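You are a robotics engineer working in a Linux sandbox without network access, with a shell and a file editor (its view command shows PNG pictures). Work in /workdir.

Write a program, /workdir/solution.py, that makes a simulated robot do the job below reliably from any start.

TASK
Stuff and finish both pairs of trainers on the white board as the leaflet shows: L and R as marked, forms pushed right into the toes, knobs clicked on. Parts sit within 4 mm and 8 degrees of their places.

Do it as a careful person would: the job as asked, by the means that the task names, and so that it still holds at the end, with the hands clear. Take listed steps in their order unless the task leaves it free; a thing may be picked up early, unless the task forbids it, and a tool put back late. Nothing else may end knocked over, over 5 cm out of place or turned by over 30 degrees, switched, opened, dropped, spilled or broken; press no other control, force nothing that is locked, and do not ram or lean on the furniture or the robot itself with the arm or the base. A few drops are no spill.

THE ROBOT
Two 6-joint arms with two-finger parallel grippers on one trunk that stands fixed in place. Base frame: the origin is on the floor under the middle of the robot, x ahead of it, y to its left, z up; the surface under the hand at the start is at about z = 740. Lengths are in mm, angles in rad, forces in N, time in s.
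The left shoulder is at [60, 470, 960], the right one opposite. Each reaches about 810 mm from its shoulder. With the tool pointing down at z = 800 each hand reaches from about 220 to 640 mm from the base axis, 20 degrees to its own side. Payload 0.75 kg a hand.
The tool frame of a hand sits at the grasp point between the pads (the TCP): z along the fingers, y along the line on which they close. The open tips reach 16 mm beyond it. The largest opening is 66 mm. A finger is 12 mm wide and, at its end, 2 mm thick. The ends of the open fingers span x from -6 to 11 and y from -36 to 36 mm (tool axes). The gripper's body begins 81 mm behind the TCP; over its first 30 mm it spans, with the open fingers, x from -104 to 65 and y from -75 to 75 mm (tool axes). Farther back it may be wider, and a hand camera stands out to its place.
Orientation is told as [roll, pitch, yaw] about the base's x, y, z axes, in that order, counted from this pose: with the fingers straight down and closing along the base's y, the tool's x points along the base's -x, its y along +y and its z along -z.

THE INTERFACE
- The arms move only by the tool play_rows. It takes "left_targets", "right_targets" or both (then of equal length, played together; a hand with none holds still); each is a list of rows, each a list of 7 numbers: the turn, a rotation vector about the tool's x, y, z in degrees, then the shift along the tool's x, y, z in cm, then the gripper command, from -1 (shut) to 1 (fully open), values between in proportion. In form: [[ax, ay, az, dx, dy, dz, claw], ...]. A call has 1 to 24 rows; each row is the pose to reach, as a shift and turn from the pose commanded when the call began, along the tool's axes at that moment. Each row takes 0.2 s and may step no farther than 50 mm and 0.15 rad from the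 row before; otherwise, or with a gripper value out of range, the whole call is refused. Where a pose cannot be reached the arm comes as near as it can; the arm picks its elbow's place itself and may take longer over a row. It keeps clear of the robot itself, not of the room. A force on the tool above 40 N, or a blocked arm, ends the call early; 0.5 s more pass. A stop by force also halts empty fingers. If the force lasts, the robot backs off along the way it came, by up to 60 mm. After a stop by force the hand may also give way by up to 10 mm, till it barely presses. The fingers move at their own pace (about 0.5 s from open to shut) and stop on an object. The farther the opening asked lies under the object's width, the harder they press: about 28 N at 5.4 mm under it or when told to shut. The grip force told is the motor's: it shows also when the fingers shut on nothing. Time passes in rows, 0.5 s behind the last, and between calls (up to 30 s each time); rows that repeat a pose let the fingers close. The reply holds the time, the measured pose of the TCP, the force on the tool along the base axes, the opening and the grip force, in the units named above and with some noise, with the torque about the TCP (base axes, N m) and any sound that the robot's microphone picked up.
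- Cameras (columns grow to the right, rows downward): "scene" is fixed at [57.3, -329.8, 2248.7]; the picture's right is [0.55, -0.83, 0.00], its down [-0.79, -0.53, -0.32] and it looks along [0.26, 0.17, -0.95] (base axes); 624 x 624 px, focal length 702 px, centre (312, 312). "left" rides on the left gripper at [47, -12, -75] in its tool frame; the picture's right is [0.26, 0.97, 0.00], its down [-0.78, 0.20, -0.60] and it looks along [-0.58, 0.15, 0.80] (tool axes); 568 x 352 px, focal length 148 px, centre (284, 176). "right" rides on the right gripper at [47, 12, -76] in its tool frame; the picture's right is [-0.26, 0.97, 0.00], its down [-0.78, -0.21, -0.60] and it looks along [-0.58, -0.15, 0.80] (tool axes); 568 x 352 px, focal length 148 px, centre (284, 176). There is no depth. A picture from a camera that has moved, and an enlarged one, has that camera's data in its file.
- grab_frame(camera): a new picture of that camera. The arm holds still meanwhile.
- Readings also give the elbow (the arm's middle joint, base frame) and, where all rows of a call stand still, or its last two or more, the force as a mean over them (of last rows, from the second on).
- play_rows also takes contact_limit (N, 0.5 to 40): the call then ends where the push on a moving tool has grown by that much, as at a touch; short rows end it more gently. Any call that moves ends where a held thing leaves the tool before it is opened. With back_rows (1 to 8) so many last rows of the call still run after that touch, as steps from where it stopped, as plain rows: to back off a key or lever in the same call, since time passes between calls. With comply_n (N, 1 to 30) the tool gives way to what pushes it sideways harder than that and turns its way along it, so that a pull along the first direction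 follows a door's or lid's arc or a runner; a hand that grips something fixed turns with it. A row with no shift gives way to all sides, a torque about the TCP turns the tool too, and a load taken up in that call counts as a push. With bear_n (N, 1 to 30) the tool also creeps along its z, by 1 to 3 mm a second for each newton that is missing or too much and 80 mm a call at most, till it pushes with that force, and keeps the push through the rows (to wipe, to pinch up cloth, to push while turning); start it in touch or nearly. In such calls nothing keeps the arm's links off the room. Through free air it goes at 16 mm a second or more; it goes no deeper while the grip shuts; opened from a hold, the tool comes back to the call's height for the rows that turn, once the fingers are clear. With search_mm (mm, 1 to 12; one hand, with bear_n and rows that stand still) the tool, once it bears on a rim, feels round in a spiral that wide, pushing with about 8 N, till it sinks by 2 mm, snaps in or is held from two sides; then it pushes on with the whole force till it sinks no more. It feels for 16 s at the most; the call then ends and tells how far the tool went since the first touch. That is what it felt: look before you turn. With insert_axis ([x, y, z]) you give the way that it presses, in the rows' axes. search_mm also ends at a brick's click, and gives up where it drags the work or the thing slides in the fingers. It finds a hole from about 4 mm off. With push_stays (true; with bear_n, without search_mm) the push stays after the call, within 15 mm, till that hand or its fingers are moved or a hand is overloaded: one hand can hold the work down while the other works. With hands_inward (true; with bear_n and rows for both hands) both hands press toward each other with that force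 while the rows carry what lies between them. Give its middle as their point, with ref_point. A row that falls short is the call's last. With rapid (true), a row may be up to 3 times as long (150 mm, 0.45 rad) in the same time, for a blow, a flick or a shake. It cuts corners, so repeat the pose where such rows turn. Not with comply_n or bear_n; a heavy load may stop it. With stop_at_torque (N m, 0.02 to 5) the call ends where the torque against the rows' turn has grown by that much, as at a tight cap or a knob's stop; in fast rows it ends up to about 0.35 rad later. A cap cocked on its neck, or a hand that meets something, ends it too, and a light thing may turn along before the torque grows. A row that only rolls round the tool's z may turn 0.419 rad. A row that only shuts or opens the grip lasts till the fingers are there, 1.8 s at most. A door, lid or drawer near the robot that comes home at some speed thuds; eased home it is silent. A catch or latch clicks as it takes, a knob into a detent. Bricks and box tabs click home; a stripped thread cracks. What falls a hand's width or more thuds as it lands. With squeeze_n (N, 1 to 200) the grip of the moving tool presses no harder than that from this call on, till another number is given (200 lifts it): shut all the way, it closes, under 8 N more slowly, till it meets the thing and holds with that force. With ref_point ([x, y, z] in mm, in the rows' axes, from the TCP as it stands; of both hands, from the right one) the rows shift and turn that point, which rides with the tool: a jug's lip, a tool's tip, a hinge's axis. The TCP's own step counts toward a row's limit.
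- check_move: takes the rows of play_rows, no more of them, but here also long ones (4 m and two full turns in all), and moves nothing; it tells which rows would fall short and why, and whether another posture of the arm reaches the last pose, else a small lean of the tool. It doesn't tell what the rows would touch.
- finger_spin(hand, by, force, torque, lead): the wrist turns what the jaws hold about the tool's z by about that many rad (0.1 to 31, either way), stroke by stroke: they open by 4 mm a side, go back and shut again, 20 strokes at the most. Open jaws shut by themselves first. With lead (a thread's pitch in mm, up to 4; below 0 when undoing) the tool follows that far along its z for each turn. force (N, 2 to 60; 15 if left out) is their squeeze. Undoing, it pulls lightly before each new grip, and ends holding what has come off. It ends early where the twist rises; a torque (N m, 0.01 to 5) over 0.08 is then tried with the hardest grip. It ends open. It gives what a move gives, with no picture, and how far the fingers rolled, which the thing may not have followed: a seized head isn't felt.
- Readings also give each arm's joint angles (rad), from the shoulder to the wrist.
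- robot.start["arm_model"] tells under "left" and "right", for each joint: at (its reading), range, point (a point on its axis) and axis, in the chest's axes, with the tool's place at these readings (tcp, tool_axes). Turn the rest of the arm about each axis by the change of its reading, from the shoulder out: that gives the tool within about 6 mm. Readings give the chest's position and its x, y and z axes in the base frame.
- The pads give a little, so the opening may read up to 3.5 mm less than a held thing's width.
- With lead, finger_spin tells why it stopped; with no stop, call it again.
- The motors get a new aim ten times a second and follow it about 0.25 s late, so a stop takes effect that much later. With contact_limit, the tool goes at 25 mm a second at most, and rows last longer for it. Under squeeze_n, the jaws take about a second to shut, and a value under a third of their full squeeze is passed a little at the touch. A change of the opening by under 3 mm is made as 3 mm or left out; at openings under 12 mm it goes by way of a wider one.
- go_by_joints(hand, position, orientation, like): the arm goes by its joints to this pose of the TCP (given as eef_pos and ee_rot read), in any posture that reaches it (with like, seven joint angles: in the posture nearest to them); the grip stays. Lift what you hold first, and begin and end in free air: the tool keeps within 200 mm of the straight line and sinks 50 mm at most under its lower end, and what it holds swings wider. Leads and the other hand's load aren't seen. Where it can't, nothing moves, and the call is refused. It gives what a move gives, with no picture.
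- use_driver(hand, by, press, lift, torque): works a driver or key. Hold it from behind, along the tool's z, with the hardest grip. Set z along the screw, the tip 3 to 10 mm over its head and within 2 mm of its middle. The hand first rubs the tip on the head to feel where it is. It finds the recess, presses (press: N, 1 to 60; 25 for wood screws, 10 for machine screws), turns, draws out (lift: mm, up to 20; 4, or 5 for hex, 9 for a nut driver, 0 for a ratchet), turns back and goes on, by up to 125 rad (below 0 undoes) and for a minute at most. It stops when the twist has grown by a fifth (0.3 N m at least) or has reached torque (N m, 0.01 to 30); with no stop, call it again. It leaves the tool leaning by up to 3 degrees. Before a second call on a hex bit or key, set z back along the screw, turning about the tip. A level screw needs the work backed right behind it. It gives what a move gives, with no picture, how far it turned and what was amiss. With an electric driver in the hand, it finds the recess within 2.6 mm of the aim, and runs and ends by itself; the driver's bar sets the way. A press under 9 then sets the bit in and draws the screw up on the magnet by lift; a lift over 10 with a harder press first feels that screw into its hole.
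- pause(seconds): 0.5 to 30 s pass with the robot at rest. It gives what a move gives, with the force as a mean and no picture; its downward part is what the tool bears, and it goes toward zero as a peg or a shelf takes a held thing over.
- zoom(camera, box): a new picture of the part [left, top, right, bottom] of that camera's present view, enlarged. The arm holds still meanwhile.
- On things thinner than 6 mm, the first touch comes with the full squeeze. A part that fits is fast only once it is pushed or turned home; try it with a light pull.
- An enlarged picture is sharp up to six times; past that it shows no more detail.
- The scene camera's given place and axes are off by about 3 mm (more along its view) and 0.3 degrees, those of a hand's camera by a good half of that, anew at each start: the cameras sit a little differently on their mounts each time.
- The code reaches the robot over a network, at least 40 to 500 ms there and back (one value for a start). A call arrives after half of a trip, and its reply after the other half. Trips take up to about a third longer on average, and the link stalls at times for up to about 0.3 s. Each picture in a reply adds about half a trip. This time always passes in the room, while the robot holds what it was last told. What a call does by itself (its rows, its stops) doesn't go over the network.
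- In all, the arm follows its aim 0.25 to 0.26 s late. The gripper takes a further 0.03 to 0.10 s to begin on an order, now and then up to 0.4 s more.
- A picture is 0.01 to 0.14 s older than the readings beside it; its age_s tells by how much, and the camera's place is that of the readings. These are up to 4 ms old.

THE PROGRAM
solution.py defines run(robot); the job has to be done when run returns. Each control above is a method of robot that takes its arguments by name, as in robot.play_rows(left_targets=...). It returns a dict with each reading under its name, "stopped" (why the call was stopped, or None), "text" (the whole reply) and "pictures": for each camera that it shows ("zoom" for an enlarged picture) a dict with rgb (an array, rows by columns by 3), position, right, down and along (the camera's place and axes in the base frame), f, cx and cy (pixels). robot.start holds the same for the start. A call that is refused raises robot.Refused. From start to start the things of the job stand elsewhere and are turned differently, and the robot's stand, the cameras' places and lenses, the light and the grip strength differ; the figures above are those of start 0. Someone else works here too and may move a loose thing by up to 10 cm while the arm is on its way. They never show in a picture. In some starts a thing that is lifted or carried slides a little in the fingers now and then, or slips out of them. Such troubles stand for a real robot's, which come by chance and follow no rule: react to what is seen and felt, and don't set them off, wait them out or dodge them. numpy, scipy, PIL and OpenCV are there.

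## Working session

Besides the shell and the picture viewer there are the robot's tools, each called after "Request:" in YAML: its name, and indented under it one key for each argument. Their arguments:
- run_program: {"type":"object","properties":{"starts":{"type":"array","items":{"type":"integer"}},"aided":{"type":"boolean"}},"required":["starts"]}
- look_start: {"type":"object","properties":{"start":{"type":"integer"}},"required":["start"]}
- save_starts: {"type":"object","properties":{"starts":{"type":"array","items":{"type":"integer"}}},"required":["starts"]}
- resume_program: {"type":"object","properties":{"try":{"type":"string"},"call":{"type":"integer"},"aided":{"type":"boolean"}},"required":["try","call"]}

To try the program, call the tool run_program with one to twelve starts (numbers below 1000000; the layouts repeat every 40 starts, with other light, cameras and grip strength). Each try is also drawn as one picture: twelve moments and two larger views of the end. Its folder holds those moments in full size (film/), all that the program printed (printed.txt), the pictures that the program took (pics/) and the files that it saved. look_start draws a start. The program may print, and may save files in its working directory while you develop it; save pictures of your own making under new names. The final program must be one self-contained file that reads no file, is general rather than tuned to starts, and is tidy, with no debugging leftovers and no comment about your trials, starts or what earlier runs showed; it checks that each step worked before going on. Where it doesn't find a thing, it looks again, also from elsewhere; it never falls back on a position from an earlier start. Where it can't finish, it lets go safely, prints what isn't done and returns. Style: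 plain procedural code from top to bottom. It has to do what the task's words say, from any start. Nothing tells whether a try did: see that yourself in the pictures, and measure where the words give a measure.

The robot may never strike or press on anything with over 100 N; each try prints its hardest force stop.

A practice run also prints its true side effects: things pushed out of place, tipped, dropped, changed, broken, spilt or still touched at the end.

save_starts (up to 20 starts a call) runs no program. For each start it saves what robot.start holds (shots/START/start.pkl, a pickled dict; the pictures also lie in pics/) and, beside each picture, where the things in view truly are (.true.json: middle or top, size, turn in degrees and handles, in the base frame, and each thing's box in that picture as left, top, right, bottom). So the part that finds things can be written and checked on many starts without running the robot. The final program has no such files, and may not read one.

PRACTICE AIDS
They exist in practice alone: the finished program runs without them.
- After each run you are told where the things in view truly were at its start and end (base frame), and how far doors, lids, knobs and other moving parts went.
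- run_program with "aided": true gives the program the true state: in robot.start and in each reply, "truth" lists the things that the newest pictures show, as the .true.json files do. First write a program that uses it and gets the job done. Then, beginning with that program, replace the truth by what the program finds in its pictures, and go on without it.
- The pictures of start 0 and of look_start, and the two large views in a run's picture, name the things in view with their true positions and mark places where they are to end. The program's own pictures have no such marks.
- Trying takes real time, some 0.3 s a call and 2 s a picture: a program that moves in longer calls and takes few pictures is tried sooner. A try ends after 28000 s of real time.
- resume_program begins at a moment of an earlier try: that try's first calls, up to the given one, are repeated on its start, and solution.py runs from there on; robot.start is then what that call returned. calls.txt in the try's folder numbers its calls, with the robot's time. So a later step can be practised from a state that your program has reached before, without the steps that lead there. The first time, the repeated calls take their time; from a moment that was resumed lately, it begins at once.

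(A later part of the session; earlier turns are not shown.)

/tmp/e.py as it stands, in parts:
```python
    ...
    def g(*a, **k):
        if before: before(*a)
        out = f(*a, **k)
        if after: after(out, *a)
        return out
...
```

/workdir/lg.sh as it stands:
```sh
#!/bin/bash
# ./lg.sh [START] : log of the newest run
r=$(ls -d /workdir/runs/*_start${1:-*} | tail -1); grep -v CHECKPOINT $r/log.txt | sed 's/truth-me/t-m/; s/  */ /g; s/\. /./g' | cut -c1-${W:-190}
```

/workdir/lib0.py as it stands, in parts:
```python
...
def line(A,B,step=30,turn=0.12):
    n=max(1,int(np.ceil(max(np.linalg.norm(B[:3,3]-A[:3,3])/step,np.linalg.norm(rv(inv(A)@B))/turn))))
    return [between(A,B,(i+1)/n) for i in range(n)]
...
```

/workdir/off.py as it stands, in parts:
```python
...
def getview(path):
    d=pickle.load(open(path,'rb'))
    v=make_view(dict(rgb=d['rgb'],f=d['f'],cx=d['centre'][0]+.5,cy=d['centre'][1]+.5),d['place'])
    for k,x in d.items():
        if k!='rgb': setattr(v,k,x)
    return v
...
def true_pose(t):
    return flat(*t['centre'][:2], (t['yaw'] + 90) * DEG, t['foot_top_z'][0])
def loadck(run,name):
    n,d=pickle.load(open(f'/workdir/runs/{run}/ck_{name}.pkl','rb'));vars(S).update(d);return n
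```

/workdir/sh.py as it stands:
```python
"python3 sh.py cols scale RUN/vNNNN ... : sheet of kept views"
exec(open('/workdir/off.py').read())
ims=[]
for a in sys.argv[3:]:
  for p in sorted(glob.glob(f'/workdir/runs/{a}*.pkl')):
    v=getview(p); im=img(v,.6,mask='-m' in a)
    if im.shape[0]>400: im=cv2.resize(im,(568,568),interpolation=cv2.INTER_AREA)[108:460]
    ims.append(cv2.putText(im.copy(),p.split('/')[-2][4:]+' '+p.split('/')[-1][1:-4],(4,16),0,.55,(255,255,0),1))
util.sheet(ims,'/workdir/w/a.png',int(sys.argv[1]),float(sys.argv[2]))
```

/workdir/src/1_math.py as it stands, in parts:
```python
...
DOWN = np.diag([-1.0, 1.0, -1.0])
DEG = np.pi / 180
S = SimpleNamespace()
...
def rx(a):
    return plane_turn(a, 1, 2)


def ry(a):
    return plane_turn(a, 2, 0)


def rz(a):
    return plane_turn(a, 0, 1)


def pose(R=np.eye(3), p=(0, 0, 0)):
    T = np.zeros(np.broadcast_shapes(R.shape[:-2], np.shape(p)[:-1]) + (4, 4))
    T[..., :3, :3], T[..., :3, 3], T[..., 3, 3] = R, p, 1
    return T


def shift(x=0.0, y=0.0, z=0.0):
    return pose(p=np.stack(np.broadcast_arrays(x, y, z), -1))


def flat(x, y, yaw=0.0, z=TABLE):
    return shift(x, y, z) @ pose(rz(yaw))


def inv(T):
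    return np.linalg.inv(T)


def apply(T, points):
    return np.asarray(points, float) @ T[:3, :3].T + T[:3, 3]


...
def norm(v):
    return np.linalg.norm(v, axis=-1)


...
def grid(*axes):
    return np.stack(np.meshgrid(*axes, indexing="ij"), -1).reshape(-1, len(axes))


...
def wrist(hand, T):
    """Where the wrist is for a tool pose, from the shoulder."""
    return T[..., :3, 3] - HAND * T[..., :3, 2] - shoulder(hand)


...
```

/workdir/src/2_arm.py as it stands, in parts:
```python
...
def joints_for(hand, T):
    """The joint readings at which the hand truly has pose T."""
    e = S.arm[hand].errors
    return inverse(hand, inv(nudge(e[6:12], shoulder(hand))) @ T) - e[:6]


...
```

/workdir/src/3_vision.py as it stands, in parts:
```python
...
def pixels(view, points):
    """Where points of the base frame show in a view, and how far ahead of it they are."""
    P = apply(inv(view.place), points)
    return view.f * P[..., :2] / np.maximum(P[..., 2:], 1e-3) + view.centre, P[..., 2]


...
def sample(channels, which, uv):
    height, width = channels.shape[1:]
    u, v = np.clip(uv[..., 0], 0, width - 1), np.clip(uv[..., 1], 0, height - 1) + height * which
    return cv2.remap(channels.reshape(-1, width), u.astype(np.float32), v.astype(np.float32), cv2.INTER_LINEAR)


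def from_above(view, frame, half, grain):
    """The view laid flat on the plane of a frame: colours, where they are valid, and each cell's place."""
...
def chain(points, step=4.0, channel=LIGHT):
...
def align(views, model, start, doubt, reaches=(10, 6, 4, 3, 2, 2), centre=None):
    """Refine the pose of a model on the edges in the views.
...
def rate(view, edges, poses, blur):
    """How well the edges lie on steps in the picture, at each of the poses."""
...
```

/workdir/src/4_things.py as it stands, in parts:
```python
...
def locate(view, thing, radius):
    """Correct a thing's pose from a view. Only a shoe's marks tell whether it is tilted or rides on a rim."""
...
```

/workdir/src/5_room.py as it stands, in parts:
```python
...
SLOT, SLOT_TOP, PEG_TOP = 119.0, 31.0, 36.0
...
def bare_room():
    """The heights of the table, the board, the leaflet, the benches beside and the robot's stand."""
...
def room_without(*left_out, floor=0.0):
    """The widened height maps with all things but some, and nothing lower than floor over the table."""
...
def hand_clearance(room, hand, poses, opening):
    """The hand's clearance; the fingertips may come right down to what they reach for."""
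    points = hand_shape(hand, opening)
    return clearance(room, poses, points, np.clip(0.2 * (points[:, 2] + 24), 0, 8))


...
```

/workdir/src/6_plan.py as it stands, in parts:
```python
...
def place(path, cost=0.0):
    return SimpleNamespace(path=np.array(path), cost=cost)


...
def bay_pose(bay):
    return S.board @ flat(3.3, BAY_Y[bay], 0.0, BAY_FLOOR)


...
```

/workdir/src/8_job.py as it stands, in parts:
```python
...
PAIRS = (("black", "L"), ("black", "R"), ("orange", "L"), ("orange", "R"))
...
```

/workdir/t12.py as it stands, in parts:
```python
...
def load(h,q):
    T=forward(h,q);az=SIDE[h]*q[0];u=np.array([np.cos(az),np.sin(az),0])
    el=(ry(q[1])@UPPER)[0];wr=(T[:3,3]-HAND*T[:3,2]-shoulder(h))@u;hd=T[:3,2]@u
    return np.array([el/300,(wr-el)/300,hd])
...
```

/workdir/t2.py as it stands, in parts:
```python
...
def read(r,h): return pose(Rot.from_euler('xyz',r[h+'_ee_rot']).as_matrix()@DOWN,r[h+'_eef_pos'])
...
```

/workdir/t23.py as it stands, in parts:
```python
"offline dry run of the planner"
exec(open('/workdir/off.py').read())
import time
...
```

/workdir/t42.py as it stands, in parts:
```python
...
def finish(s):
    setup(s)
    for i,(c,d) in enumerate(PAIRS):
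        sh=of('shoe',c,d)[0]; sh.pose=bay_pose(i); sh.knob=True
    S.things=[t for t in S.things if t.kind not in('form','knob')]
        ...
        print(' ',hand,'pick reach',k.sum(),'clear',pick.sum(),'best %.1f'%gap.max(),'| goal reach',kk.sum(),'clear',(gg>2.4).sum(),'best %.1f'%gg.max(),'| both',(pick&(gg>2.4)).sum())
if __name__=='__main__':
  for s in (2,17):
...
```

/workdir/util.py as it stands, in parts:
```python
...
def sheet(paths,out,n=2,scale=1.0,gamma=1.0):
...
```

```bash
cd /workdir && for s in 0 1 2 5 10 12 13; do grep -E "pushed|RESULT" runs/056_start$s/log.txt | sed -E 's/^\[[0-9]+\] +//; s/shoe \([^)]*\) //; s/  */ /g; s/pushed //; s/RESULT //; s/tilt/t/g' | awk -v s=$s '/True|False/{printf "%s %s %s;", substr($1,1,1), $(NF-1), $NF; next}{print " =>", s, $0}'; done | cut -c1-200 | head -30; echo; grep -E "dragged" runs/056_start{0,12}/log.txt | cut -d' ' -f4- | awk '{print NF/2, $0}' | cut -c1-200 | sed 's/  */ /g' | head -4
```

```text
T -29,-3,24 -6,-2,43; => 0 0 left t 0 form [48. -2.2 35. ] yaw -4 t 0
T -31,2,24 -6,-1,42; => 0 1 left t 0 form [47. 0.1 35. ] yaw -2 t 0
T -30,-1,25 -6,1,42; => 0 2 right t 0 form [46. 1.1 35. ] yaw 1 t 0
T -29,0,26 -5,-1,42; => 0 3 right t 0 form [48. 2.2 35. ] yaw 3 t 0
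T -28,-3,24 -4,-1,42; => 1 0 left t 0 form [48. -2.2 35. ] yaw -2 t 0
T -31,2,25 -5,0,43; => 1 1 left t 0 form [47. -0.3 35. ] yaw -2 t 0
T -30,-1,25 -6,2,43; => 1 2 right t 0 form [47. 0.1 35. ] yaw 1 t 0
T -27,-2,25 -4,-3,44; => 1 3 right t 0 form [48. 2.2 35. ] yaw 3 t 0
T -29,-3,25 -5,-2,42; => 2 0 left t 1 form [48. -2.4 37. ] yaw -2 t 1
T -30,2,24 -6,-3,42; => 2 1 left t 1 form [47. -1.1 37. ] yaw -1 t 1
T -31,-6,25 -5,-9,44; => 2 2 left t 0 form [47. -2.3 35. ] yaw 4 t 0
T -29,2,22 -7,3,41; => 2 3 right t 5 form [47.9 3.9 38. ] yaw 2 t 5
T -28,-1,24 -4,-2,43; => 5 0 left t 0 form [49. -2.4 35. ] yaw -2 t 0
T -30,2,25 -5,-2,42; => 5 1 left t 0 form [47. -1.3 35. ] yaw -1 t 0
T -27,-2,24 -5,-1,41; => 5 2 right t 0 form [49. -3. 35.] yaw -1 t 0
F -27,4,30 -27,4,30;F -27,4,30 -27,4,30;F -27,4,30 -28,4,30;F -27,3,30 -27,3,30;F -28,3,30 -27,2,30;F -27,4,30 -27,4,30;F -26,4,30 -26,4,30;F -27,3,30 -27,4,30;F -27,4,30 -27,4,30;F -27,3,30 -27,3,30;
T -30,2,24 -5,-2,43; => 10 1 left t 0 form [46. -0.1 35. ] yaw -2 t 0
T -29,-3,26 -4,-4,43; => 10 2 left t 0 form [48. -2.2 35. ] yaw 0 t 0
F -26,2,30 -26,2,30;F -26,-0,29 -26,-0,29;F -27,2,28 -27,2,28;F -26,2,29 -26,2,29;F -26,-0,29 -26,0,29;F -26,1,30 -26,1,30;F -26,1,29 -26,1,29;F -26,1,29 -26,1,29;F -26,1,29 -26,1,29;F -26,1,30 -26,1,
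T -30,1,24 -6,-1,42; => 12 1 left t 0 form [46. -0.3 35. ] yaw -1 t 0
T -28,-2,24 -5,-1,42; => 12 2 right t 0 form [48.1 -2.6 35. ] yaw -2 t 0
T -29,10,27 -5,9,43; => 12 3 right t 0 form [48. 1.5 35. ] yaw -5 t 0
T -27,-1,27 -5,2,44; => 13 0 left t 0 form [47.1 0.7 35. ] yaw 1 t 0
T -30,1,24 -5,-1,43; => 13 1 left t 0 form [47. 0.5 35. ] yaw -1 t 0
T -27,-2,25 -4,-3,43; => 13 2 left t 0 form [47.9 -3.2 35. ] yaw 2 t 0
T -29,4,26 -6,4,42; => 13 3 right t 0 form [47. 1.2 35. ] yaw -3 t 0

14 dragged -62,-2,51 -31,3,48 -62,-3,51 -33,-2,50 -62,-2,51 -36,-5,52 -62,-2,51 -35,-2,51 -63,-3,50 -35,-2,51 -62,1,43 shoe (10.4 146.7 8.0 @2.9) tilt 0 form [27.9 -4.2 35. ] yaw 1 tilt 0
18 dragged -61,-1,51 -32,3,46 -62,-2,51 -34,-1,48 -62,-3,51 -33,-3,50 -61,-2,51 -36,-4,52 -63,-2,51 -36,-3,52 -64,-0,50 -36,-2,51 -62,-1,49 -35,-1,51 -61,-2,45 -32,3,45 -62,-1,46 -31,2,44 -61,-0,44 sh
14 dragged -61,1,51 -33,-1,48 -61,2,51 -32,2,50 -63,1,51 -34,2,51 -61,3,51 -34,2,51 -62,1,50 -35,4,51 -60,0,44 shoe (9.0 -47.3 8.0 @-1.1) tilt 0 form [26.9 3.8 35. ] yaw 3 tilt 0
14 dragged -61,2,51 -32,-0,48 -62,2,51 -31,1,50 -61,2,51 -33,4,51 -61,3,51 -34,2,51 -62,2,50 -33,3,51 -60,1,44 shoe (9.8 -149.3 8.0 @-1.1) tilt 0 form [26.9 4.2 35. ] yaw 0 tilt 0
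```

```bash
cd /workdir && python3 sh.py 3 0.62 056_start0/v0229_back 056_start0/v0415_back 056_start1/v0290_back 056_start12/v0311_back 056_start12/v0523_back 056_start13/v0433_back 056_start2/v0522_back 056_start5/v0286_back 056_start10/v0285_back
```

```text
(no output)
```

View /workdir/w/a.png

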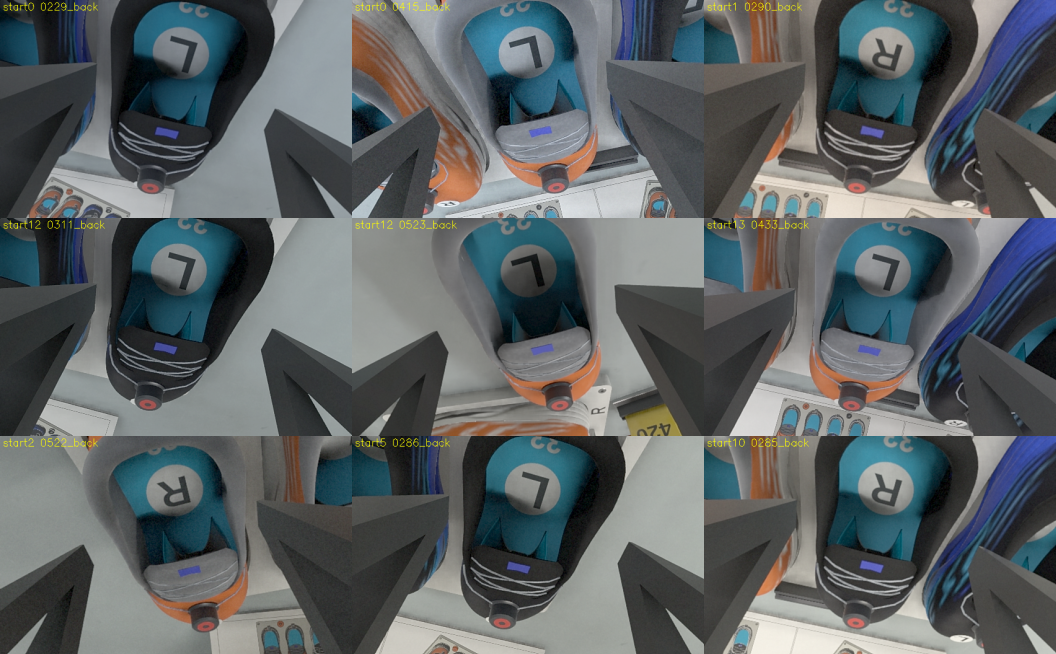

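```bash
cd /workdir && ./lg.sh 5 | grep -v -E "let go|held width|STEP .* (push|drag)|sight .* True .* tilt 0/0|fingers 0.0" | cut -c1-210 | awk '/Trouble/{f=1} {a[NR]=$0} END{for(i=1;i<=NR;i++) if (a[i]~/Trouble/) {for(j=i-4;j<=i+3;j++) if(!p[j]++) print a[j]; print "--"}}' | head -48; ./lg.sh 2 | grep -B3 -A5 Trouble | cut -c1-170; ./lg.sh 10 | grep -B2 -A5 Trouble | cut -c1-170
```

```text
[48] survey True (-538.7 -62.1 -740.0 @-0.2) off [ 1.35 -2.3 0.]
[48] STEP 1 seat_shoe (0,) cpu 7
[48] leg black L shoe cost 7.2 [('r', 4, '(-35.0 -150.0 16.0 @60.0)'), ('l', 176, '(3.3 150.0 8.0 @0.0)')]
[68] leg black L shoe cost 3.4 [('l', 176, '(3.3 150.0 8.0 @0.0)')]
[82] Trouble: the left arm was stopped: stopped in row 4 (left hand): the held thing left the tool; the commanded pose is now the measured one
[82] RECOVER
[96] survey True (-538.7 -62.1 -740.0 @-0.2) off [ 1.35 -2.3 0.]
[96] leg black L shoe cost 3.3 [('l', 186, '(3.3 150.0 8.0 @0.0)')]
--
[173] leg orange L shoe cost 3.3 [('l', 216, '(3.3 -50.0 8.0 @0.0)')]
[175] STEP 5 seat_shoe (3,) cpu 10
[175] leg orange R shoe cost 3.1 [('r', 24, '(3.3 -150.0 8.0 @0.0)')]
[201] leg orange R shoe cost 3.1 [('r', 24, '(3.3 -150.0 8.0 @0.0)')]
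[210] Trouble: something keeps the hand from the orange R shoe
[210] RECOVER
[222] survey True (-538.7 -62.1 -740.0 @-0.2) off [ 1.35 -2.3 0.]
[222] leg orange R shoe cost 3.1 [('r', 24, '(3.3 -150.0 8.0 @0.0)')]
--
[709] sight orange R shoe True 69/81 (8.5 -148.3 8.0 @-3.6) moved [ 0.1 -0.1] t-m [-0.2 -1.1 1.] yaw -0.6 tilt 1/0
[714] sight orange R shoe True 68/81 (8.1 -148.2 8.0 @-3.6) moved [-0.3 0.1] t-m [ 0.1 -1.2 1.] yaw -0.6 tilt 1/0
[719] sight orange R shoe True 67/82 (8.2 -148.3 8.0 @-3.5) moved [ 0.-0.1] t-m [ 0.1 -1.1 1.] yaw -0.7 tilt 1/0
[724] sight orange R shoe True 72/82 (10.1 -148.0 7.9 @-3.7) moved [1.9 0.3] t-m [-1.4 -1.2 1.1] yaw -0.5 tilt 1/1
[725] Trouble: the form does not move in the orange R shoe
[725] RECOVER
[737] survey True (-538.7 -62.1 -740.0 @-0.2) off [ 1.35 -2.3 0.]
[737] fingers 0.2 right [ 0.0.-7.]
--
[810] pushed False -44,6,44 -27,3,30 -27,3,30
[810] fingers 0.2 right [ 0.0.-7.]
[819] pushed False -44,4,44 -28,3,30 -27,3,30
[819] fingers 0.2 right [ 0.0.-7.]
[906] Trouble: the form does not move in the orange R shoe
[906] RECOVER
[918] survey True (-538.7 -62.1 -740.0 @-0.2) off [ 1.35 -2.3 0.]
[918] fingers 0.2 right [ 0.0.-7.]
--
[121] STEP 4 seat_shoe (2,) cpu 8
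[121] leg orange L shoe cost 3.1 [('l', 214, '(3.3 -50.0 8.0 @-0.0)')]
[123] sight orange L shoe True 120/146 (1.2 254.1 -0.0 @-0.0) moved [-0.1 0.3] t-m [-0.2 -0.3 0.] yaw 0.0 tilt 0/0
[127] Trouble: the left arm was stopped: stopped in row 5 (left hand): the held thing left the tool; the commanded pose is now the measured one
[127] RECOVER
[140] survey True (-484.7 -66.9 -740.0 @0.0) off [-2.25 1.62 0.]
[140] leg orange L shoe cost 3.1 [('l', 214, '(3.3 -50.0 8.0 @-0.0)')]
[142] sight orange L shoe True 126/146 (9.5 252.6 -0.0 @2.0) moved [-0.8 0.2] t-m [ 0.5 -0.9 0.] yaw 0.0 tilt 0/0
[152] held width 18.7 q [0.78 0.88 0.8 0.1.0.02] t-m [ 0.3 -1.1 0.6] yaw 0.9 tilt 1/0
[433] leg form cost 4.8 [('r', 1, '(-11.8 -150.4 78.0 @-0.0)')]
[437] sight form False 1/64 (-156.6 -401.6 -0.0 @63.2) moved [0.0.] t-m [ 62.7 -26.0.] yaw 1.8 tilt 0/0
[437] Trouble: the form is not where it was
[437] RECOVER
[446] survey True (-482.9 -119.1 -740.0 @-0.0) off [-3.9 4.46 0.]
[446] leg form cost 3.7 [('r', 2, '(-11.8 -150.4 78.0 @-0.0)')]
[449] sight form True 25/40 (-93.1 -427.0 -0.0 @63.5) moved [0.5 0.2] t-m [-0.7 -0.6 0.] yaw 1.5 tilt 0/0
[456] held width 54.4 q [ 0.87 0.87 0.77 -0.02 1.46 0.88] t-m [-0.0.7 0.3] yaw 1.2 tilt 45/45
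```

```bash
cd /workdir && ./lg.sh 5 | awk -F'[][]' '$2>=195 && $2<=240 || $2>=505 && $2<=660' | grep -v -E "fingers 0" | cut -c1-150 | awk '/sight/{n++; if(n>7 && n%4) next} {print}' | head -40
```

```text
[199] let go dp [ 0.8 -0.2 2.] dr [ 0.4 0.1 -0.1] 18.5
[201] leg orange R shoe cost 3.1 [('r', 24, '(3.3 -150.0 8.0 @0.0)')]
[203] sight orange R shoe True 125/141 (4.9 -148.6 8.0 @-2.3) moved [1.6 1.4] t-m [-0.6 -1.8 0.] yaw 0.0 tilt 0/0
[210] Trouble: something keeps the hand from the orange R shoe
[210] RECOVER
[222] survey True (-538.7 -62.1 -740.0 @-0.2) off [ 1.35 -2.3 0.]
[222] leg orange R shoe cost 3.1 [('r', 24, '(3.3 -150.0 8.0 @0.0)')]
[225] sight orange R shoe True 100/134 (4.9 -149.2 8.0 @-2.2) moved [-0.1 -0.6] t-m [-0.6 -1.2 0.] yaw -0.1 tilt 0/0
[225] STEP 6 bring_near (0,) cpu 11
[225] STEP 7 put_form (0,) cpu 12
[225] leg form cost 3.0 [('l', 0, '(-11.4 150.9 78.0 @0.6)')]
[230] sight form True 27/41 (-186.8 296.9 -0.0 @82.7) moved [-0.1 -0.2] t-m [ 1.8 -0.6 0.] yaw -0.9 tilt 0/0
[239] held width 54.6 q [0.51 0.6 1.25 0.09 1.34 0.54] t-m [ 0.3 -0.4 -1.] yaw -0.5 tilt 45/45
[240] let go dp [-1.-0.9 -0.6] dr [-0.2 0.2 0.] 54.6
[521] let go dp [ 0.2 -0.0.6] dr [-0.1 -0.2 -0.1] 18.7
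[523] leg orange L shoe cost 3.3 [('l', 216, '(3.3 -50.0 8.0 @0.0)')]
[525] sight orange L shoe True 100/119 (3.8 -49.3 8.0 @-0.0) moved [0.5 0.7] t-m [-0.2 -2.1 0.] yaw -0.2 tilt 0/0
[525] STEP 21 bring_near (3,) cpu 31
[525] STEP 22 put_form (3,) cpu 31
[525] leg form cost 3.6 [('r', 2, '(-10.1 -148.6 78.0 @-2.2)')]
[531] sight form True 26/34 (-146.9 -270.3 -0.0 @98.3) moved [-0.3 0.3] t-m [-1.3 -1.6 0.] yaw 0.5 tilt 0/0
[542] held width 54.6 q [0.74 0.9 0.72 0.1.52 0.76] t-m [-0.1 -1.2 0.2] yaw 0.8 tilt 46/45
[544] let go dp [-1.1 3.1.8] dr [ 0.6 0.4 -0.1] 54.6
[547] AFTER shoe (6.3 -149.4 8.0 @-3.2) tilt 0 form [-38.1 0.7 35.] yaw 3 tilt 0
[547] STEP 23 drag_form (3,) cpu 32
[550] sight orange R shoe True 80/87 (6.6 -149.0 8.0 @-3.2) moved [1.8 0.2] t-m [-0.4 -0.4 0.] yaw 0.0 tilt 0/0
[555] sight orange R shoe True 72/82 (6.9 -148.9 8.0 @-3.2) moved [0.2 0.1] t-m [-0.6 -0.5 0.] yaw 0.0 tilt 0/0
[560] sight orange R shoe True 68/81 (7.7 -148.2 8.0 @-3.2) moved [0.8 0.8] t-m [-0.4 -1.3 0.] yaw 0.0 tilt 0/0
[580] sight orange R shoe True 66/81 (9.1 -147.8 8.0 @-3.2) moved [0.2 0.2] t-m [-0.8 -0.7 0.] yaw -0.0 tilt 0/0
[600] sight orange R shoe True 72/81 (10.3 -146.9 8.0 @-2.7) moved [-0.1 -0.4] t-m [-0.-0.6 0.] yaw -0.5 tilt 0/0
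[619] dragged -63,4,51 -31,-2,47 -64,2,51 -32,1,48 -62,4,51 -30,0,49 -63,3,51 -32,4,49 -63,4,51 -32,4,51 -63,4,51 -33,5,52 -63,4,50 -33,4,52 -61,2,45 
[620] AFTER shoe (9.3 -148.4 8.0 @-3.2) tilt 0 form [27.1 0.1 35.] yaw -3 tilt 0
[620] STEP 24 push_form (3,) cpu 33
[622] sight orange R shoe True 104/114 (9.7 -147.4 8.0 @-3.3) moved [ 0.1 -0.3] t-m [-0.4 -1.1 0.] yaw 0.0 tilt 0/0
[629] pushed False -44,5,43 -27,4,30 -27,4,30
[634] sight orange R shoe True 70/77 (10.2 -147.2 8.0 @-3.1) moved [-0.3 -0.3] t-m [-1.-0.2 0.] yaw -0.1 tilt 0/0
[638] pushed False -43,6,43 -27,4,30 -27,4,30
[649] sight orange R shoe True 68/82 (10.0 -147.3 8.0 @-3.0) moved [-0.3 -0.3] t-m [-0.7 -1.1 0.] yaw -0.2 tilt 0/0
```

```bash
cd /workdir && cat off.py | head -40; cat > t47.py <<'EOF'
exec(open('/workdir/off.py').read())
def form_truth(v):
    T=v.thing.pose; ts=v.truth
    s=min([t for t in ts if t['name'].endswith('trainer')],key=lambda t:norm(np.array(t['centre'][:2])-T[:2,3]))
    fs=[t for t in ts if t['name'].endswith('form') and norm(np.array(t['centre'])-s['centre'])<60]
    if not fs: return None
    f=fs[0]; P=flat(*s['centre'][:2],(s['yaw']+90)*DEG,s['foot_top_z'][0]); c=apply(inv(P),f['centre']); c[1]+={'L':-0.7,'R':0.7}[v.thing.side]
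    return flat(c[0],c[1],(f['yaw']-s['yaw'])*DEG,19)
if __name__=='__main__':
  ims=[]
  for p in ['056_start0/v0229','056_start0/v0415','056_start1/v0290','056_start12/v0523','056_start13/v0433','056_start5/v0286','056_start10/v0285','056_start12/v0610']:
    v=getview('/workdir/runs/%s_back.pkl'%p); F=form_truth(v)
    rgb,valid,pts=from_above(v,v.thing.pose@F@shift(-40,0,0),(25,32),0.2)
    im=np.clip(255*(rgb/255)**0.6,0,255).astype(np.uint8).copy()
    for x in (-60,-50,-40,-30,-20): cv2.line(im,(0,int((-15-x)*5)),(8,int((-15-x)*5)),(255,255,0),1); cv2.putText(im,str(x),(10,int((-15-x)*5)+4),0,.35,(255,255,0))
    for y in (-20,-10,0,10,20): cv2.line(im,(int((32-y)*5),240),(int((32-y)*5),250),(255,255,0),1)
    ims.append(im); print(p,np.round(apply(inv(v.thing.pose),v.place[:3,3])))
  util.sheet(ims,'/workdir/w/a.png',4,1.0)
EOF
python3 t47.py
```

```text
"offline helper: loads the real code"
import pickle,glob,json,sys
import util
for f in sorted(glob.glob('/workdir/src/*.py')): exec(compile(open(f).read(),f,'exec'))
np.set_printoptions(precision=2,suppress=True,linewidth=200)
def getview(path):
    d=pickle.load(open(path,'rb'))
    v=make_view(dict(rgb=d['rgb'],f=d['f'],cx=d['centre'][0]+.5,cy=d['centre'][1]+.5),d['place'])
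    for k,x in d.items():
        if k!='rgb': setattr(v,k,x)
    return v
def views(run,tag='*'): return [getview(p) for p in sorted(glob.glob(f'/workdir/runs/{run}/v*_{tag}.pkl'))]
def img(v,g=0.7,mask=False):
    im=(255*(v.rgb/255)**g).astype(np.uint8)
    if mask: im[~v.free]=im[~v.free]//2+np.array([90,0,0],np.uint8)
    return im
def draw(im,v,P,col=(255,255,0),r=0,k=1):
    uv,d=pixels(v,np.asarray(P)[...,:3].reshape(-1,3))
    for (a,b),z in zip(uv,d):
        if z>5 and abs(a)<3000 and abs(b)<3000: cv2.circle(im,(int(round((a+.5)*k-.5)),int(round((b+.5)*k-.5))),r,col,-1)
    return im
def show(T):
    return '(%.1f %.1f %.1f | %s)' % (*T[:3, 3], np.round(Rotation.from_matrix(T[:3, :3]).as_euler('xyz', degrees=True), 1))
def true_pose(t):
    return flat(*t['centre'][:2], (t['yaw'] + 90) * DEG, t['foot_top_z'][0])
def loadck(run,name):
    n,d=pickle.load(open(f'/workdir/runs/{run}/ck_{name}.pkl','rb'));vars(S).update(d);return n
056_start0/v0229 [-125.  -11.  173.]
056_start0/v0415 [-125.   11.  175.]
056_start1/v0290 [-123.   -9.  173.]
056_start12/v0523 [-121.   14.  175.]
056_start13/v0433 [-126.  -14.  174.]
056_start5/v0286 [-124.  -11.  175.]
056_start10/v0285 [-122.   -9.  176.]
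056_start12/v0610 [-122.   14.  175.]
```

View /workdir/w/a.png

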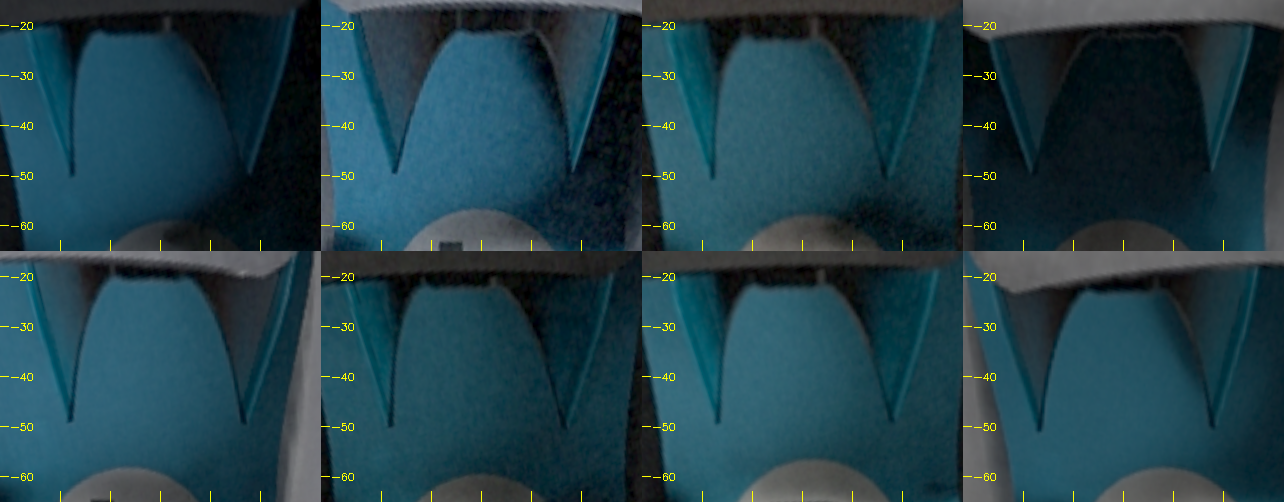

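```bash
cd /workdir && cat > t48.py <<'EOF'
exec(open('/workdir/t47.py').read().split("if __name__")[0])
INSOLE=19.
def arch(prof):
    h=np.array(prof); P=np.r_[h,h[::-1]*[-1,1]]
    return chain(np.c_[np.full(len(P),-50.5),P],2.0)
PROF=((17.2,1),(16.5,6),(15,12.2),(12.4,22),(9.5,27),(6.9,29.3))
ARCH=arch(PROF)
def form_in(view,T,A=ARCH):
    poses=T@shift(*grid(np.arange(25,54),np.arange(-8,9),[INSOLE]).T)
    r=rate(view,A,poses,2)
    fit=align([view],lambda *_:A,poses[r.argmax()],[1e-4,1e-4,1e-4,3,3,0.01],(5,4,3,3))
    return (inv(T)@fit.pose)[:3,3],fit,r.max()
if __name__=='__main__':
  E=[]
  for p in sorted(glob.glob('/workdir/runs/056*/v*_back.pkl')):
    v=getview(p); F=form_truth(v); loadck(p.split('/')[-2],'06'); sh=v.thing; b=sh.pose.copy()
    ok=locate(v,sh,7)
    c,fit,r=form_in(v,sh.pose); t=apply(F,[-50.5,0,0])+[50.5,0,0]
    E.append(c-t); print(p[14:-9],ok,np.round((inv(b)@sh.pose)[:3,3],1),'%d/%d r %.1f'%(fit.met,fit.shown,r),np.round(c[:2],1),'err',np.round((c-t)[:2],1))
  E=np.array(E); print(np.median(E,0),E.std(0))
EOF
python3 t48.py | sed 's/  */ /g'
```

```text
056_start0/v0229 True [0.6 0.3 0. ] 22/39 r 9.6 [47.6 0.2] err [-0.5 -1.1]
056_start0/v0331 True [ 0.8 -0. 0. ] 23/39 r 13.9 [46.1 0.2] err [-0.9 -1.6]
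056_start0/v0415 True [-0.7 0. 0.4] 26/39 r 13.2 [45.8 -1. ] err [-0.2 -1.2]
056_start0/v0497 True [1. 0.4 0. ] 26/39 r 12.7 [47.3 -2.3] err [-0.8 -1.9]
056_start1/v0192 True [0.8 0.3 0. ] 23/39 r 6.2 [47.9 -1. ] err [-0.1 -0.6]
056_start1/v0290 True [0.6 0.4 0. ] 23/39 r 9.7 [46.2 0.8] err [-0.9 -0.7]
056_start1/v0378 True [ 0.8 -0.2 0. ] 25/39 r 9.5 [45.6 -1.7] err [-1.4 -0.9]
056_start1/v0464 True [ 0.6 -0. 0. ] 24/39 r 7.8 [47.4 -2.5] err [-0.6 -2.1]
056_start10/v0204 True [0.9 0. 0. ] 21/39 r 9.4 [47.8 -1.2] err [-0.2 -0.7]
056_start10/v0285 True [1.1 0.2 0. ] 19/39 r 11.7 [46. -0.] err [-0. -1.7]
056_start10/v0395 True [1.6 0.2 0. ] 22/39 r 13.2 [47. -3.2] err [-1. -1.]
056_start12/v0311 True [0.4 0. 0. ] 21/39 r 10.0 [47.7 -1.9] err [-0.2 0.4]
056_start12/v0396 True [ 0.8 -0.2 0. ] 25/39 r 13.3 [45.8 -0.8] err [-0.2 -1.3]
056_start12/v0523 True [1.9 0.4 0. ] 3/39 r 1.8 [46.1 -6.7] err [-2. -5.8]
056_start12/v0610 True [ 1.2 -0.1 0. ] 23/39 r 10.4 [46.6 4.9] err [-1.6 -1. ]
056_start13/v0236 True [1.2 0.5 0. ] 23/39 r 9.2 [46.3 -1.7] err [-0.8 -1.5]
056_start13/v0323 True [1.3 0.4 0. ] 23/39 r 12.0 [45.8 -0.5] err [-1.2 -1.9]
056_start13/v0433 True [1.6 0.5 0. ] 20/39 r 14.0 [46.7 -5.6] err [-1.3 -0.6]
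056_start13/v0524 True [1. 0. 0.] 20/39 r 11.3 [46. 3.] err [-1.1 -0.8]
056_start2/v0270 True [ 1.8 -0.1 -0. ] 21/39 r 5.4 [47.4 -1.3] err [-0.6 -0.7]
056_start2/v0345 True [ 2.2 0.1 -0. ] 20/39 r 11.2 [45. -1.6] err [-1.9 -1.4]
056_start2/v0434 True [ 1.4 -0.1 0. ] 18/39 r 10.9 [46.4 -6.9] err [-0.7 -1. ]
056_start2/v0522 True [ 0.2 -0.2 1.5] 23/39 r 8.3 [46.4 1.9] err [-1.6 -0.3]
056_start5/v0286 True [1.2 0.2 0. ] 23/39 r 7.9 [47.8 -1.1] err [-1.2 -0.4]
056_start5/v0368 True [ 0.5 0.3 -0.1] 24/39 r 11.5 [45.7 -1.3] err [-1.3 -0.9]
056_start5/v0477 True [-0.3 0.1 -0.2] 2/39 r 1.7 [46.1 -6.4] err [-2.9 -4.3]
[-0.89 -1.01 0. ] [0.66 1.23 0.01]
```

```bash
cd /workdir && cat > t49.py <<'EOF'
exec(open('/workdir/t48.py').read().split("if __name__")[0])
V=[]
for p in sorted(glob.glob('/workdir/runs/056*/v*_back.pkl')):
    v=getview(p); F=form_truth(v); loadck(p.split('/')[-2],'06'); locate(v,v.thing,7); V.append((v,v.thing.pose@F))
ys=np.arange(-22,22.01,.25)
for z in (2,5,9,13,17,21,24,26,28):
    o=[]
    for v,F in V:
        uv,d=pixels(v,apply(F,np.c_[np.full(len(ys),-50.5),ys,np.full(len(ys),z)])); pr=sample(v.channels,0,uv[None])[0]; g=pr[4:]-pr[:-4]; y=ys[2:-2]
        a=y[(y<-4)&(y>-19)][g[(y<-4)&(y>-19)].argmax()]; b=y[(y>4)&(y<19)][g[(y>4)&(y<19)].argmin()]; o.append(((b-a)/2,(a+b)/2))
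    print(z,np.median(o,0),np.percentile(np.array(o)[:,0],[25,75]))
zs=np.arange(20,36,.25); o=[]
for v,F in V:
    uv,d=pixels(v,apply(F,np.c_[np.full(len(zs),-50.5),0*zs,zs])); pr=sample(v.channels,0,uv[None])[0]; o.append(zs[2:-2][(pr[4:]-pr[:-4]).argmin()])
print(np.percentile(o,[25,50,75]))
EOF
python3 t49.py
```

```text
Traceback (most recent call last):
  File "/workdir/t49.py", line 1, in <module>
    exec(open('/workdir/t48.py').read().split("if __name__")[0])
    ~~~~^^^^^^^^^^^^^^^^^^^^^^^^^^^^^^^^^^^^^^^^^^^^^^^^^^^^^^^^
  File "<string>", line 1
    exec(open('/workdir/t47.py').read().split("
                                              ^
SyntaxError: unterminated string literal (detected at line 1)
```

```bash
cd /workdir && cat > inc.py <<'EOF'
def inc(name):
    exec(open('/workdir/%s.py'%name).read().rsplit("\nif __name__",1)[0],globals())
EOF
sed -i '1c exec(open("/workdir/inc.py").read()); inc("t48")' t49.py; python3 t49.py
```

```text
2 [16.25 -0.38] [16.25 17.38]
5 [15.5  -0.38] [15.38 15.62]
9 [14.62 -0.38] [14.62 16.34]
13 [13.62 -0.06] [13.5  15.25]
17 [12.62 -0.06] [12.5  14.53]
21 [11.25  0.  ] [11.   11.62]
24 [10.12 -0.12] [ 9.75 10.38]
26 [ 9.12 -0.19] [8.66 9.47]
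28 [7.56 0.  ] [7.16 8.  ]
[28.06 28.38 28.75]
```

```bash
cd /workdir && sed -i 's/^PROF=.*/PROF=((16.3,1.5),(13.6,13),(11.3,21),(9.1,26),(6.5,28.4))/' t48.py && python3 t48.py | sed 's/  */ /g' | awk '{print $(NF>8?NF-9:1),$0}' | cut -d']' -f2- | paste - - | cut -c1-170
```

```text
 056_start0/v0229 True [0.6 0.3 0. ] 33/36 r 12.5 [48.6 1.3] err [0.4 0. ]	 056_start0/v0331 True [ 0.8 -0. 0. ] 34/36 r 18.7 [47.1 1.3] err [ 0.1 -0.6]
 056_start0/v0415 True [-0.7 0. 0.4] 25/36 r 15.5 [46.5 0.1] err [ 0.5 -0.2]	 25/36 r 15.0 [47.9 -1.3] err [-0.1 -0.9]
 32/36 r 9.4 [48.7 0.1] err [0.7 0.5]	 32/36 r 14.0 [47.1 1.8] err [0.1 0.3]
 26/36 r 10.7 [46.4 -0.7] err [-0.6 0.1]	 056_start1/v0464 True [ 0.6 -0. 0. ] 35/36 r 11.5 [48.1 -1.5] err [ 0. -1.1]
 34/36 r 13.8 [48.6 -0.1] err [0.6 0.4]	 056_start10/v0285 True [1.1 0.2 0. ] 32/36 r 16.9 [47. 1.] err [ 1. -0.7]
 34/36 r 18.8 [47.9 -2.3] err [-0.1 -0.1]	 36/36 r 14.2 [48.6 -0.8] err [0.7 1.5]
 056_start12/v0396 True [ 0.8 -0.2 0. ] 35/36 r 18.8 [46.9 0.2] err [ 0.9 -0.4]	 3/36 r 1.9 [44.7 -7.4] err [-3.5 -6.6]
 26/36 r 14.5 [47.6 5.8] err [-0.6 -0.1]	 056_start13/v0236 True [1.2 0.5 0. ] 33/36 r 13.2 [47.3 -0.7] err [ 0.2 -0.5]
 31/36 r 16.8 [46.7 0.5] err [-0.3 -0.9]	 33/36 r 20.1 [48.1 -4.8] err [0.2 0.2]
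 056_start13/v0524 True [1. 0. 0.] 28/36 r 15.0 [46.8 4. ] err [-0.3 0.2]	 24/36 r 6.2 [48.4 -0.2] err [0.4 0.4]
 31/36 r 15.3 [46.2 -0.7] err [-0.8 -0.4]	 32/36 r 14.2 [47.4 -5.9] err [ 0.3 -0. ]
 25/36 r 9.3 [47.2 2.8] err [-0.7 0.7]	 056_start5/v0286 True [1.2 0.2 0. ] 32/36 r 12.1 [48.8 -0. ] err [-0.2 0.6]
 35/36 r 16.7 [46.8 -0.3] err [-0.2 0.1]	 2/36 r 1.7 [46. -8.] err [-3. -5.9]
 [1. 1.75 0.01]	
```

```bash
cd /workdir && python3 - <<'EOF'
import pickle
d=pickle.load(open('shots/3/start.pkl','rb'))
m=d['arm_model']['left']
print(type(m), m.keys() if isinstance(m,dict) else '')
for j in m['joints']: print({k:j[k] for k in ('at','range')})
EOF
cat exp/e22.py | head -30
```

```text
<class 'dict'> dict_keys(['at', 'range', 'point', 'axis', 'slides', 'tcp', 'tool_axes'])
def experiment(robot):
    restore(robot, '/workdir/runs/035_start0/ck_pre.pkl')
    h = 'right'; arm = S.arm[h]
    O = S.board[:3, 3] + [119, 0, 0] - OFF
    K = flat(*(np.array([306, -212]) + OFF[:2]), 83 * DEG, 745)
    glide(h, where(h) @ shift(z=-30))
    al, be, L, psi = 4 * DEG, 14 * DEG, 62 * DEG, 30 * DEG
    C = pose(rx(be) @ ry(-al), (0, 0, 0))
    z = C[:3, :3].T @ np.array([np.sin(L) * np.cos(psi), np.sin(L) * np.sin(psi), -np.cos(L)])
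    y = np.array([0, 1, 0]) - z[1] * z; y /= norm(y); log('phi', np.arcsin(z[1]) / DEG)
    G = K @ pose(np.c_[np.cross(y, z), y, z], (0, 0, 68)) @ shift(-2, 0, -16 + 5 + 25 * abs(z[1]))
    glide(h, G @ shift(z=-35)); glide(h, G, step=6); settle(h, G, 1.2, 2); log(diff(where(h), G))
    set_claw(h, 0); log('width', arm.width, sound())
    held = inv(where(h)) @ K
    keep(near(h), 'held'); log(tr('card', K[:3, 3]))
    glide(h, shift(z=30) @ G, step=6); glide(h, shift(z=130) @ G)
    keep(look(h), 'lift'); log(tr('card', K[:3, 3]), arm.width)
    take_readings(S.robot.pause(seconds=15)); near(h); log(tr('card', K[:3, 3]), arm.width)
    P = S.board @ shift(119, -24.5, 31) @ C @ shift(y=25) @ inv(held)
    swing(h, joints_for(h, shift(z=90) @ P))
    glide(h, shift(z=8) @ P); settle(h, shift(z=8) @ P)
    keep(look(h, box_corners(S.board @ shift(119), (-20, -40, 10), (20, 40, 110))), 'over'); log(tr('card', O, O), arm.width)
    checkpoint('over')
    for dz in (0, -4, -8):
        st = glide(h, shift(z=dz) @ P, step=3)
        keep(look(h, box_corners(S.board @ shift(119), (-20, -40, 10), (20, 40, 60))), 'in'); log(dz, st, diff(where(h), P), arm.width, sound(), tr('card', O, O))
        if st: break
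    set_claw(h, 66); 
    keep(look(h, box_corners(S.board @ shift(119), (-20, -40, 10), (20, 40, 110))), 'open'); log(tr('card', O, O), sound())
    glide(h, where(h) @ shift(z=-40))Traceback (most recent call last):
  File "<stdin>", line 5, in <module>
KeyError: 'joints'
```

```bash
cd /workdir && python3 - <<'EOF'
import pickle
d=pickle.load(open('shots/3/start.pkl','rb'))
print(d['arm_model']['left']['range'], d['arm_model']['right']['range'])
EOF
cat > t43.py <<'EOF'
exec(open("/workdir/inc.py").read()); inc("t42")
G=grid((45,50,55,60,65,70),(0,8,14,19,24,28),(0,7,13,18,24,30),(0,3),(0,4),(4,8))
for By in (30,23,12,0):
    finish(16); S.things=[t for t in S.things if t.kind!='ring']; S.board=flat(587,By); S.room=bare_room()
    for i,(c,d) in enumerate(PAIRS): of('shoe',c,d)[0].pose=bay_pose(i)
    card=of('card')[0]; room=room_without(card); hand='left'; rows=[]
    for lean,skew,tip,back,yaw,depth in G:
        for sk in (skew*DEG,-skew*DEG):
            g=pose(ry(-lean*DEG)@rx(sk)@DOWN,(0,0,70))@shift(-2,0,25*abs(np.sin(sk))-12)
            T=S.board@shift(SLOT,24.5,SLOT_TOP-depth)@pose(rz(-yaw*DEG)@rx(-tip*DEG)@ry(-back*DEG))@shift(y=-25)
            H=T@g; q=joints_for(hand,np.array([H,shift(z=depth+8)@H]))
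            if q[:,1].max()<1.235 and q[:,2].min()>.36 and q[:,4].min()>0.2:
                rows.append((lean,skew,tip,back,yaw,depth,norm(wrist(hand,H)),hand_clearance(room,hand,H,60),*q[0,[1,2,4]]))
    rows=np.array(rows); ok=rows[rows[:,7]>2]
    print('By',By,len(rows),len(ok))
    sev=(ok[:,1]/19)**2+(ok[:,2]/18)**2+0.3*ok[:,3]/3+0.3*ok[:,4]/4+0.1*(ok[:,5]==4)
    for r in ok[np.argsort(sev)][:4]: print('  ',np.round(r,2))
EOF
python3 t43.py | sed 's/  */ /g'
```

```text
[[-3.05433, 3.05433], [-1.81514, 1.22173], [0.0, 0.0], [0.03491, 3.10669], [-3.05433, 3.05433], [-1.8326, 2.19911], [-3.05433, 3.05433]] [[-3.05433, 3.05433], [-1.81514, 1.22173], [0.0, 0.0], [0.03491, 3.10669], [-3.05433, 3.05433], [-1.8326, 2.19911], [-3.05433, 3.05433]]
By 30 782 207
 [ 60. 8. 13. 0. 4. 8. 594.08 2.45 1.22 0.59 0.36]
 [ 60. 8. 13. 0. 4. 4. 593.91 5.63 1.22 0.6 0.36]
 [ 60. 14. 13. 0. 0. 4. 591.79 2.79 1.21 0.63 0.28]
 [ 55. 14. 13. 0. 0. 4. 596.92 7.5 1.23 0.54 0.36]
By 23 580 144
 [ 60. 8. 18. 0. 0. 4. 594.23 2.9 1.23 0.59 0.37]
 [ 55. 14. 13. 3. 0. 4. 594.91 3.07 1.23 0.58 0.32]
 [ 60. 14. 13. 0. 4. 4. 592.78 3.04 1.22 0.62 0.23]
 [ 50. 8. 18. 3. 0. 8. 598.1 5. 1.23 0.52 0.44]
By 12 280 69
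 [ 55. 8. 18. 3. 4. 4. 595.81 4.85 1.23 0.56 0.34]
 [ 55. 14. 18. 3. 0. 4. 593.21 2.5 1.22 0.61 0.25]
 [ 55. 8. 24. 0. 0. 8. 594.63 3.47 1.22 0.58 0.32]
 [ 55. 8. 24. 0. 0. 4. 594.48 5.97 1.22 0.59 0.32]
By 0 58 10
 [ 55. 8. 24. 3. 4. 8. 593.99 2.5 1.23 0.6 0.25]
 [ 55. 8. 24. 3. 4. 4. 593.78 4.41 1.22 0.6 0.26]
 [ 60. 0. 30. 0. 4. 4. 595.14 3.59 1.23 0.58 0.36]
 [ 60. 0. 30. 0. 4. 4. 595.14 3.59 1.23 0.58 0.36]
```

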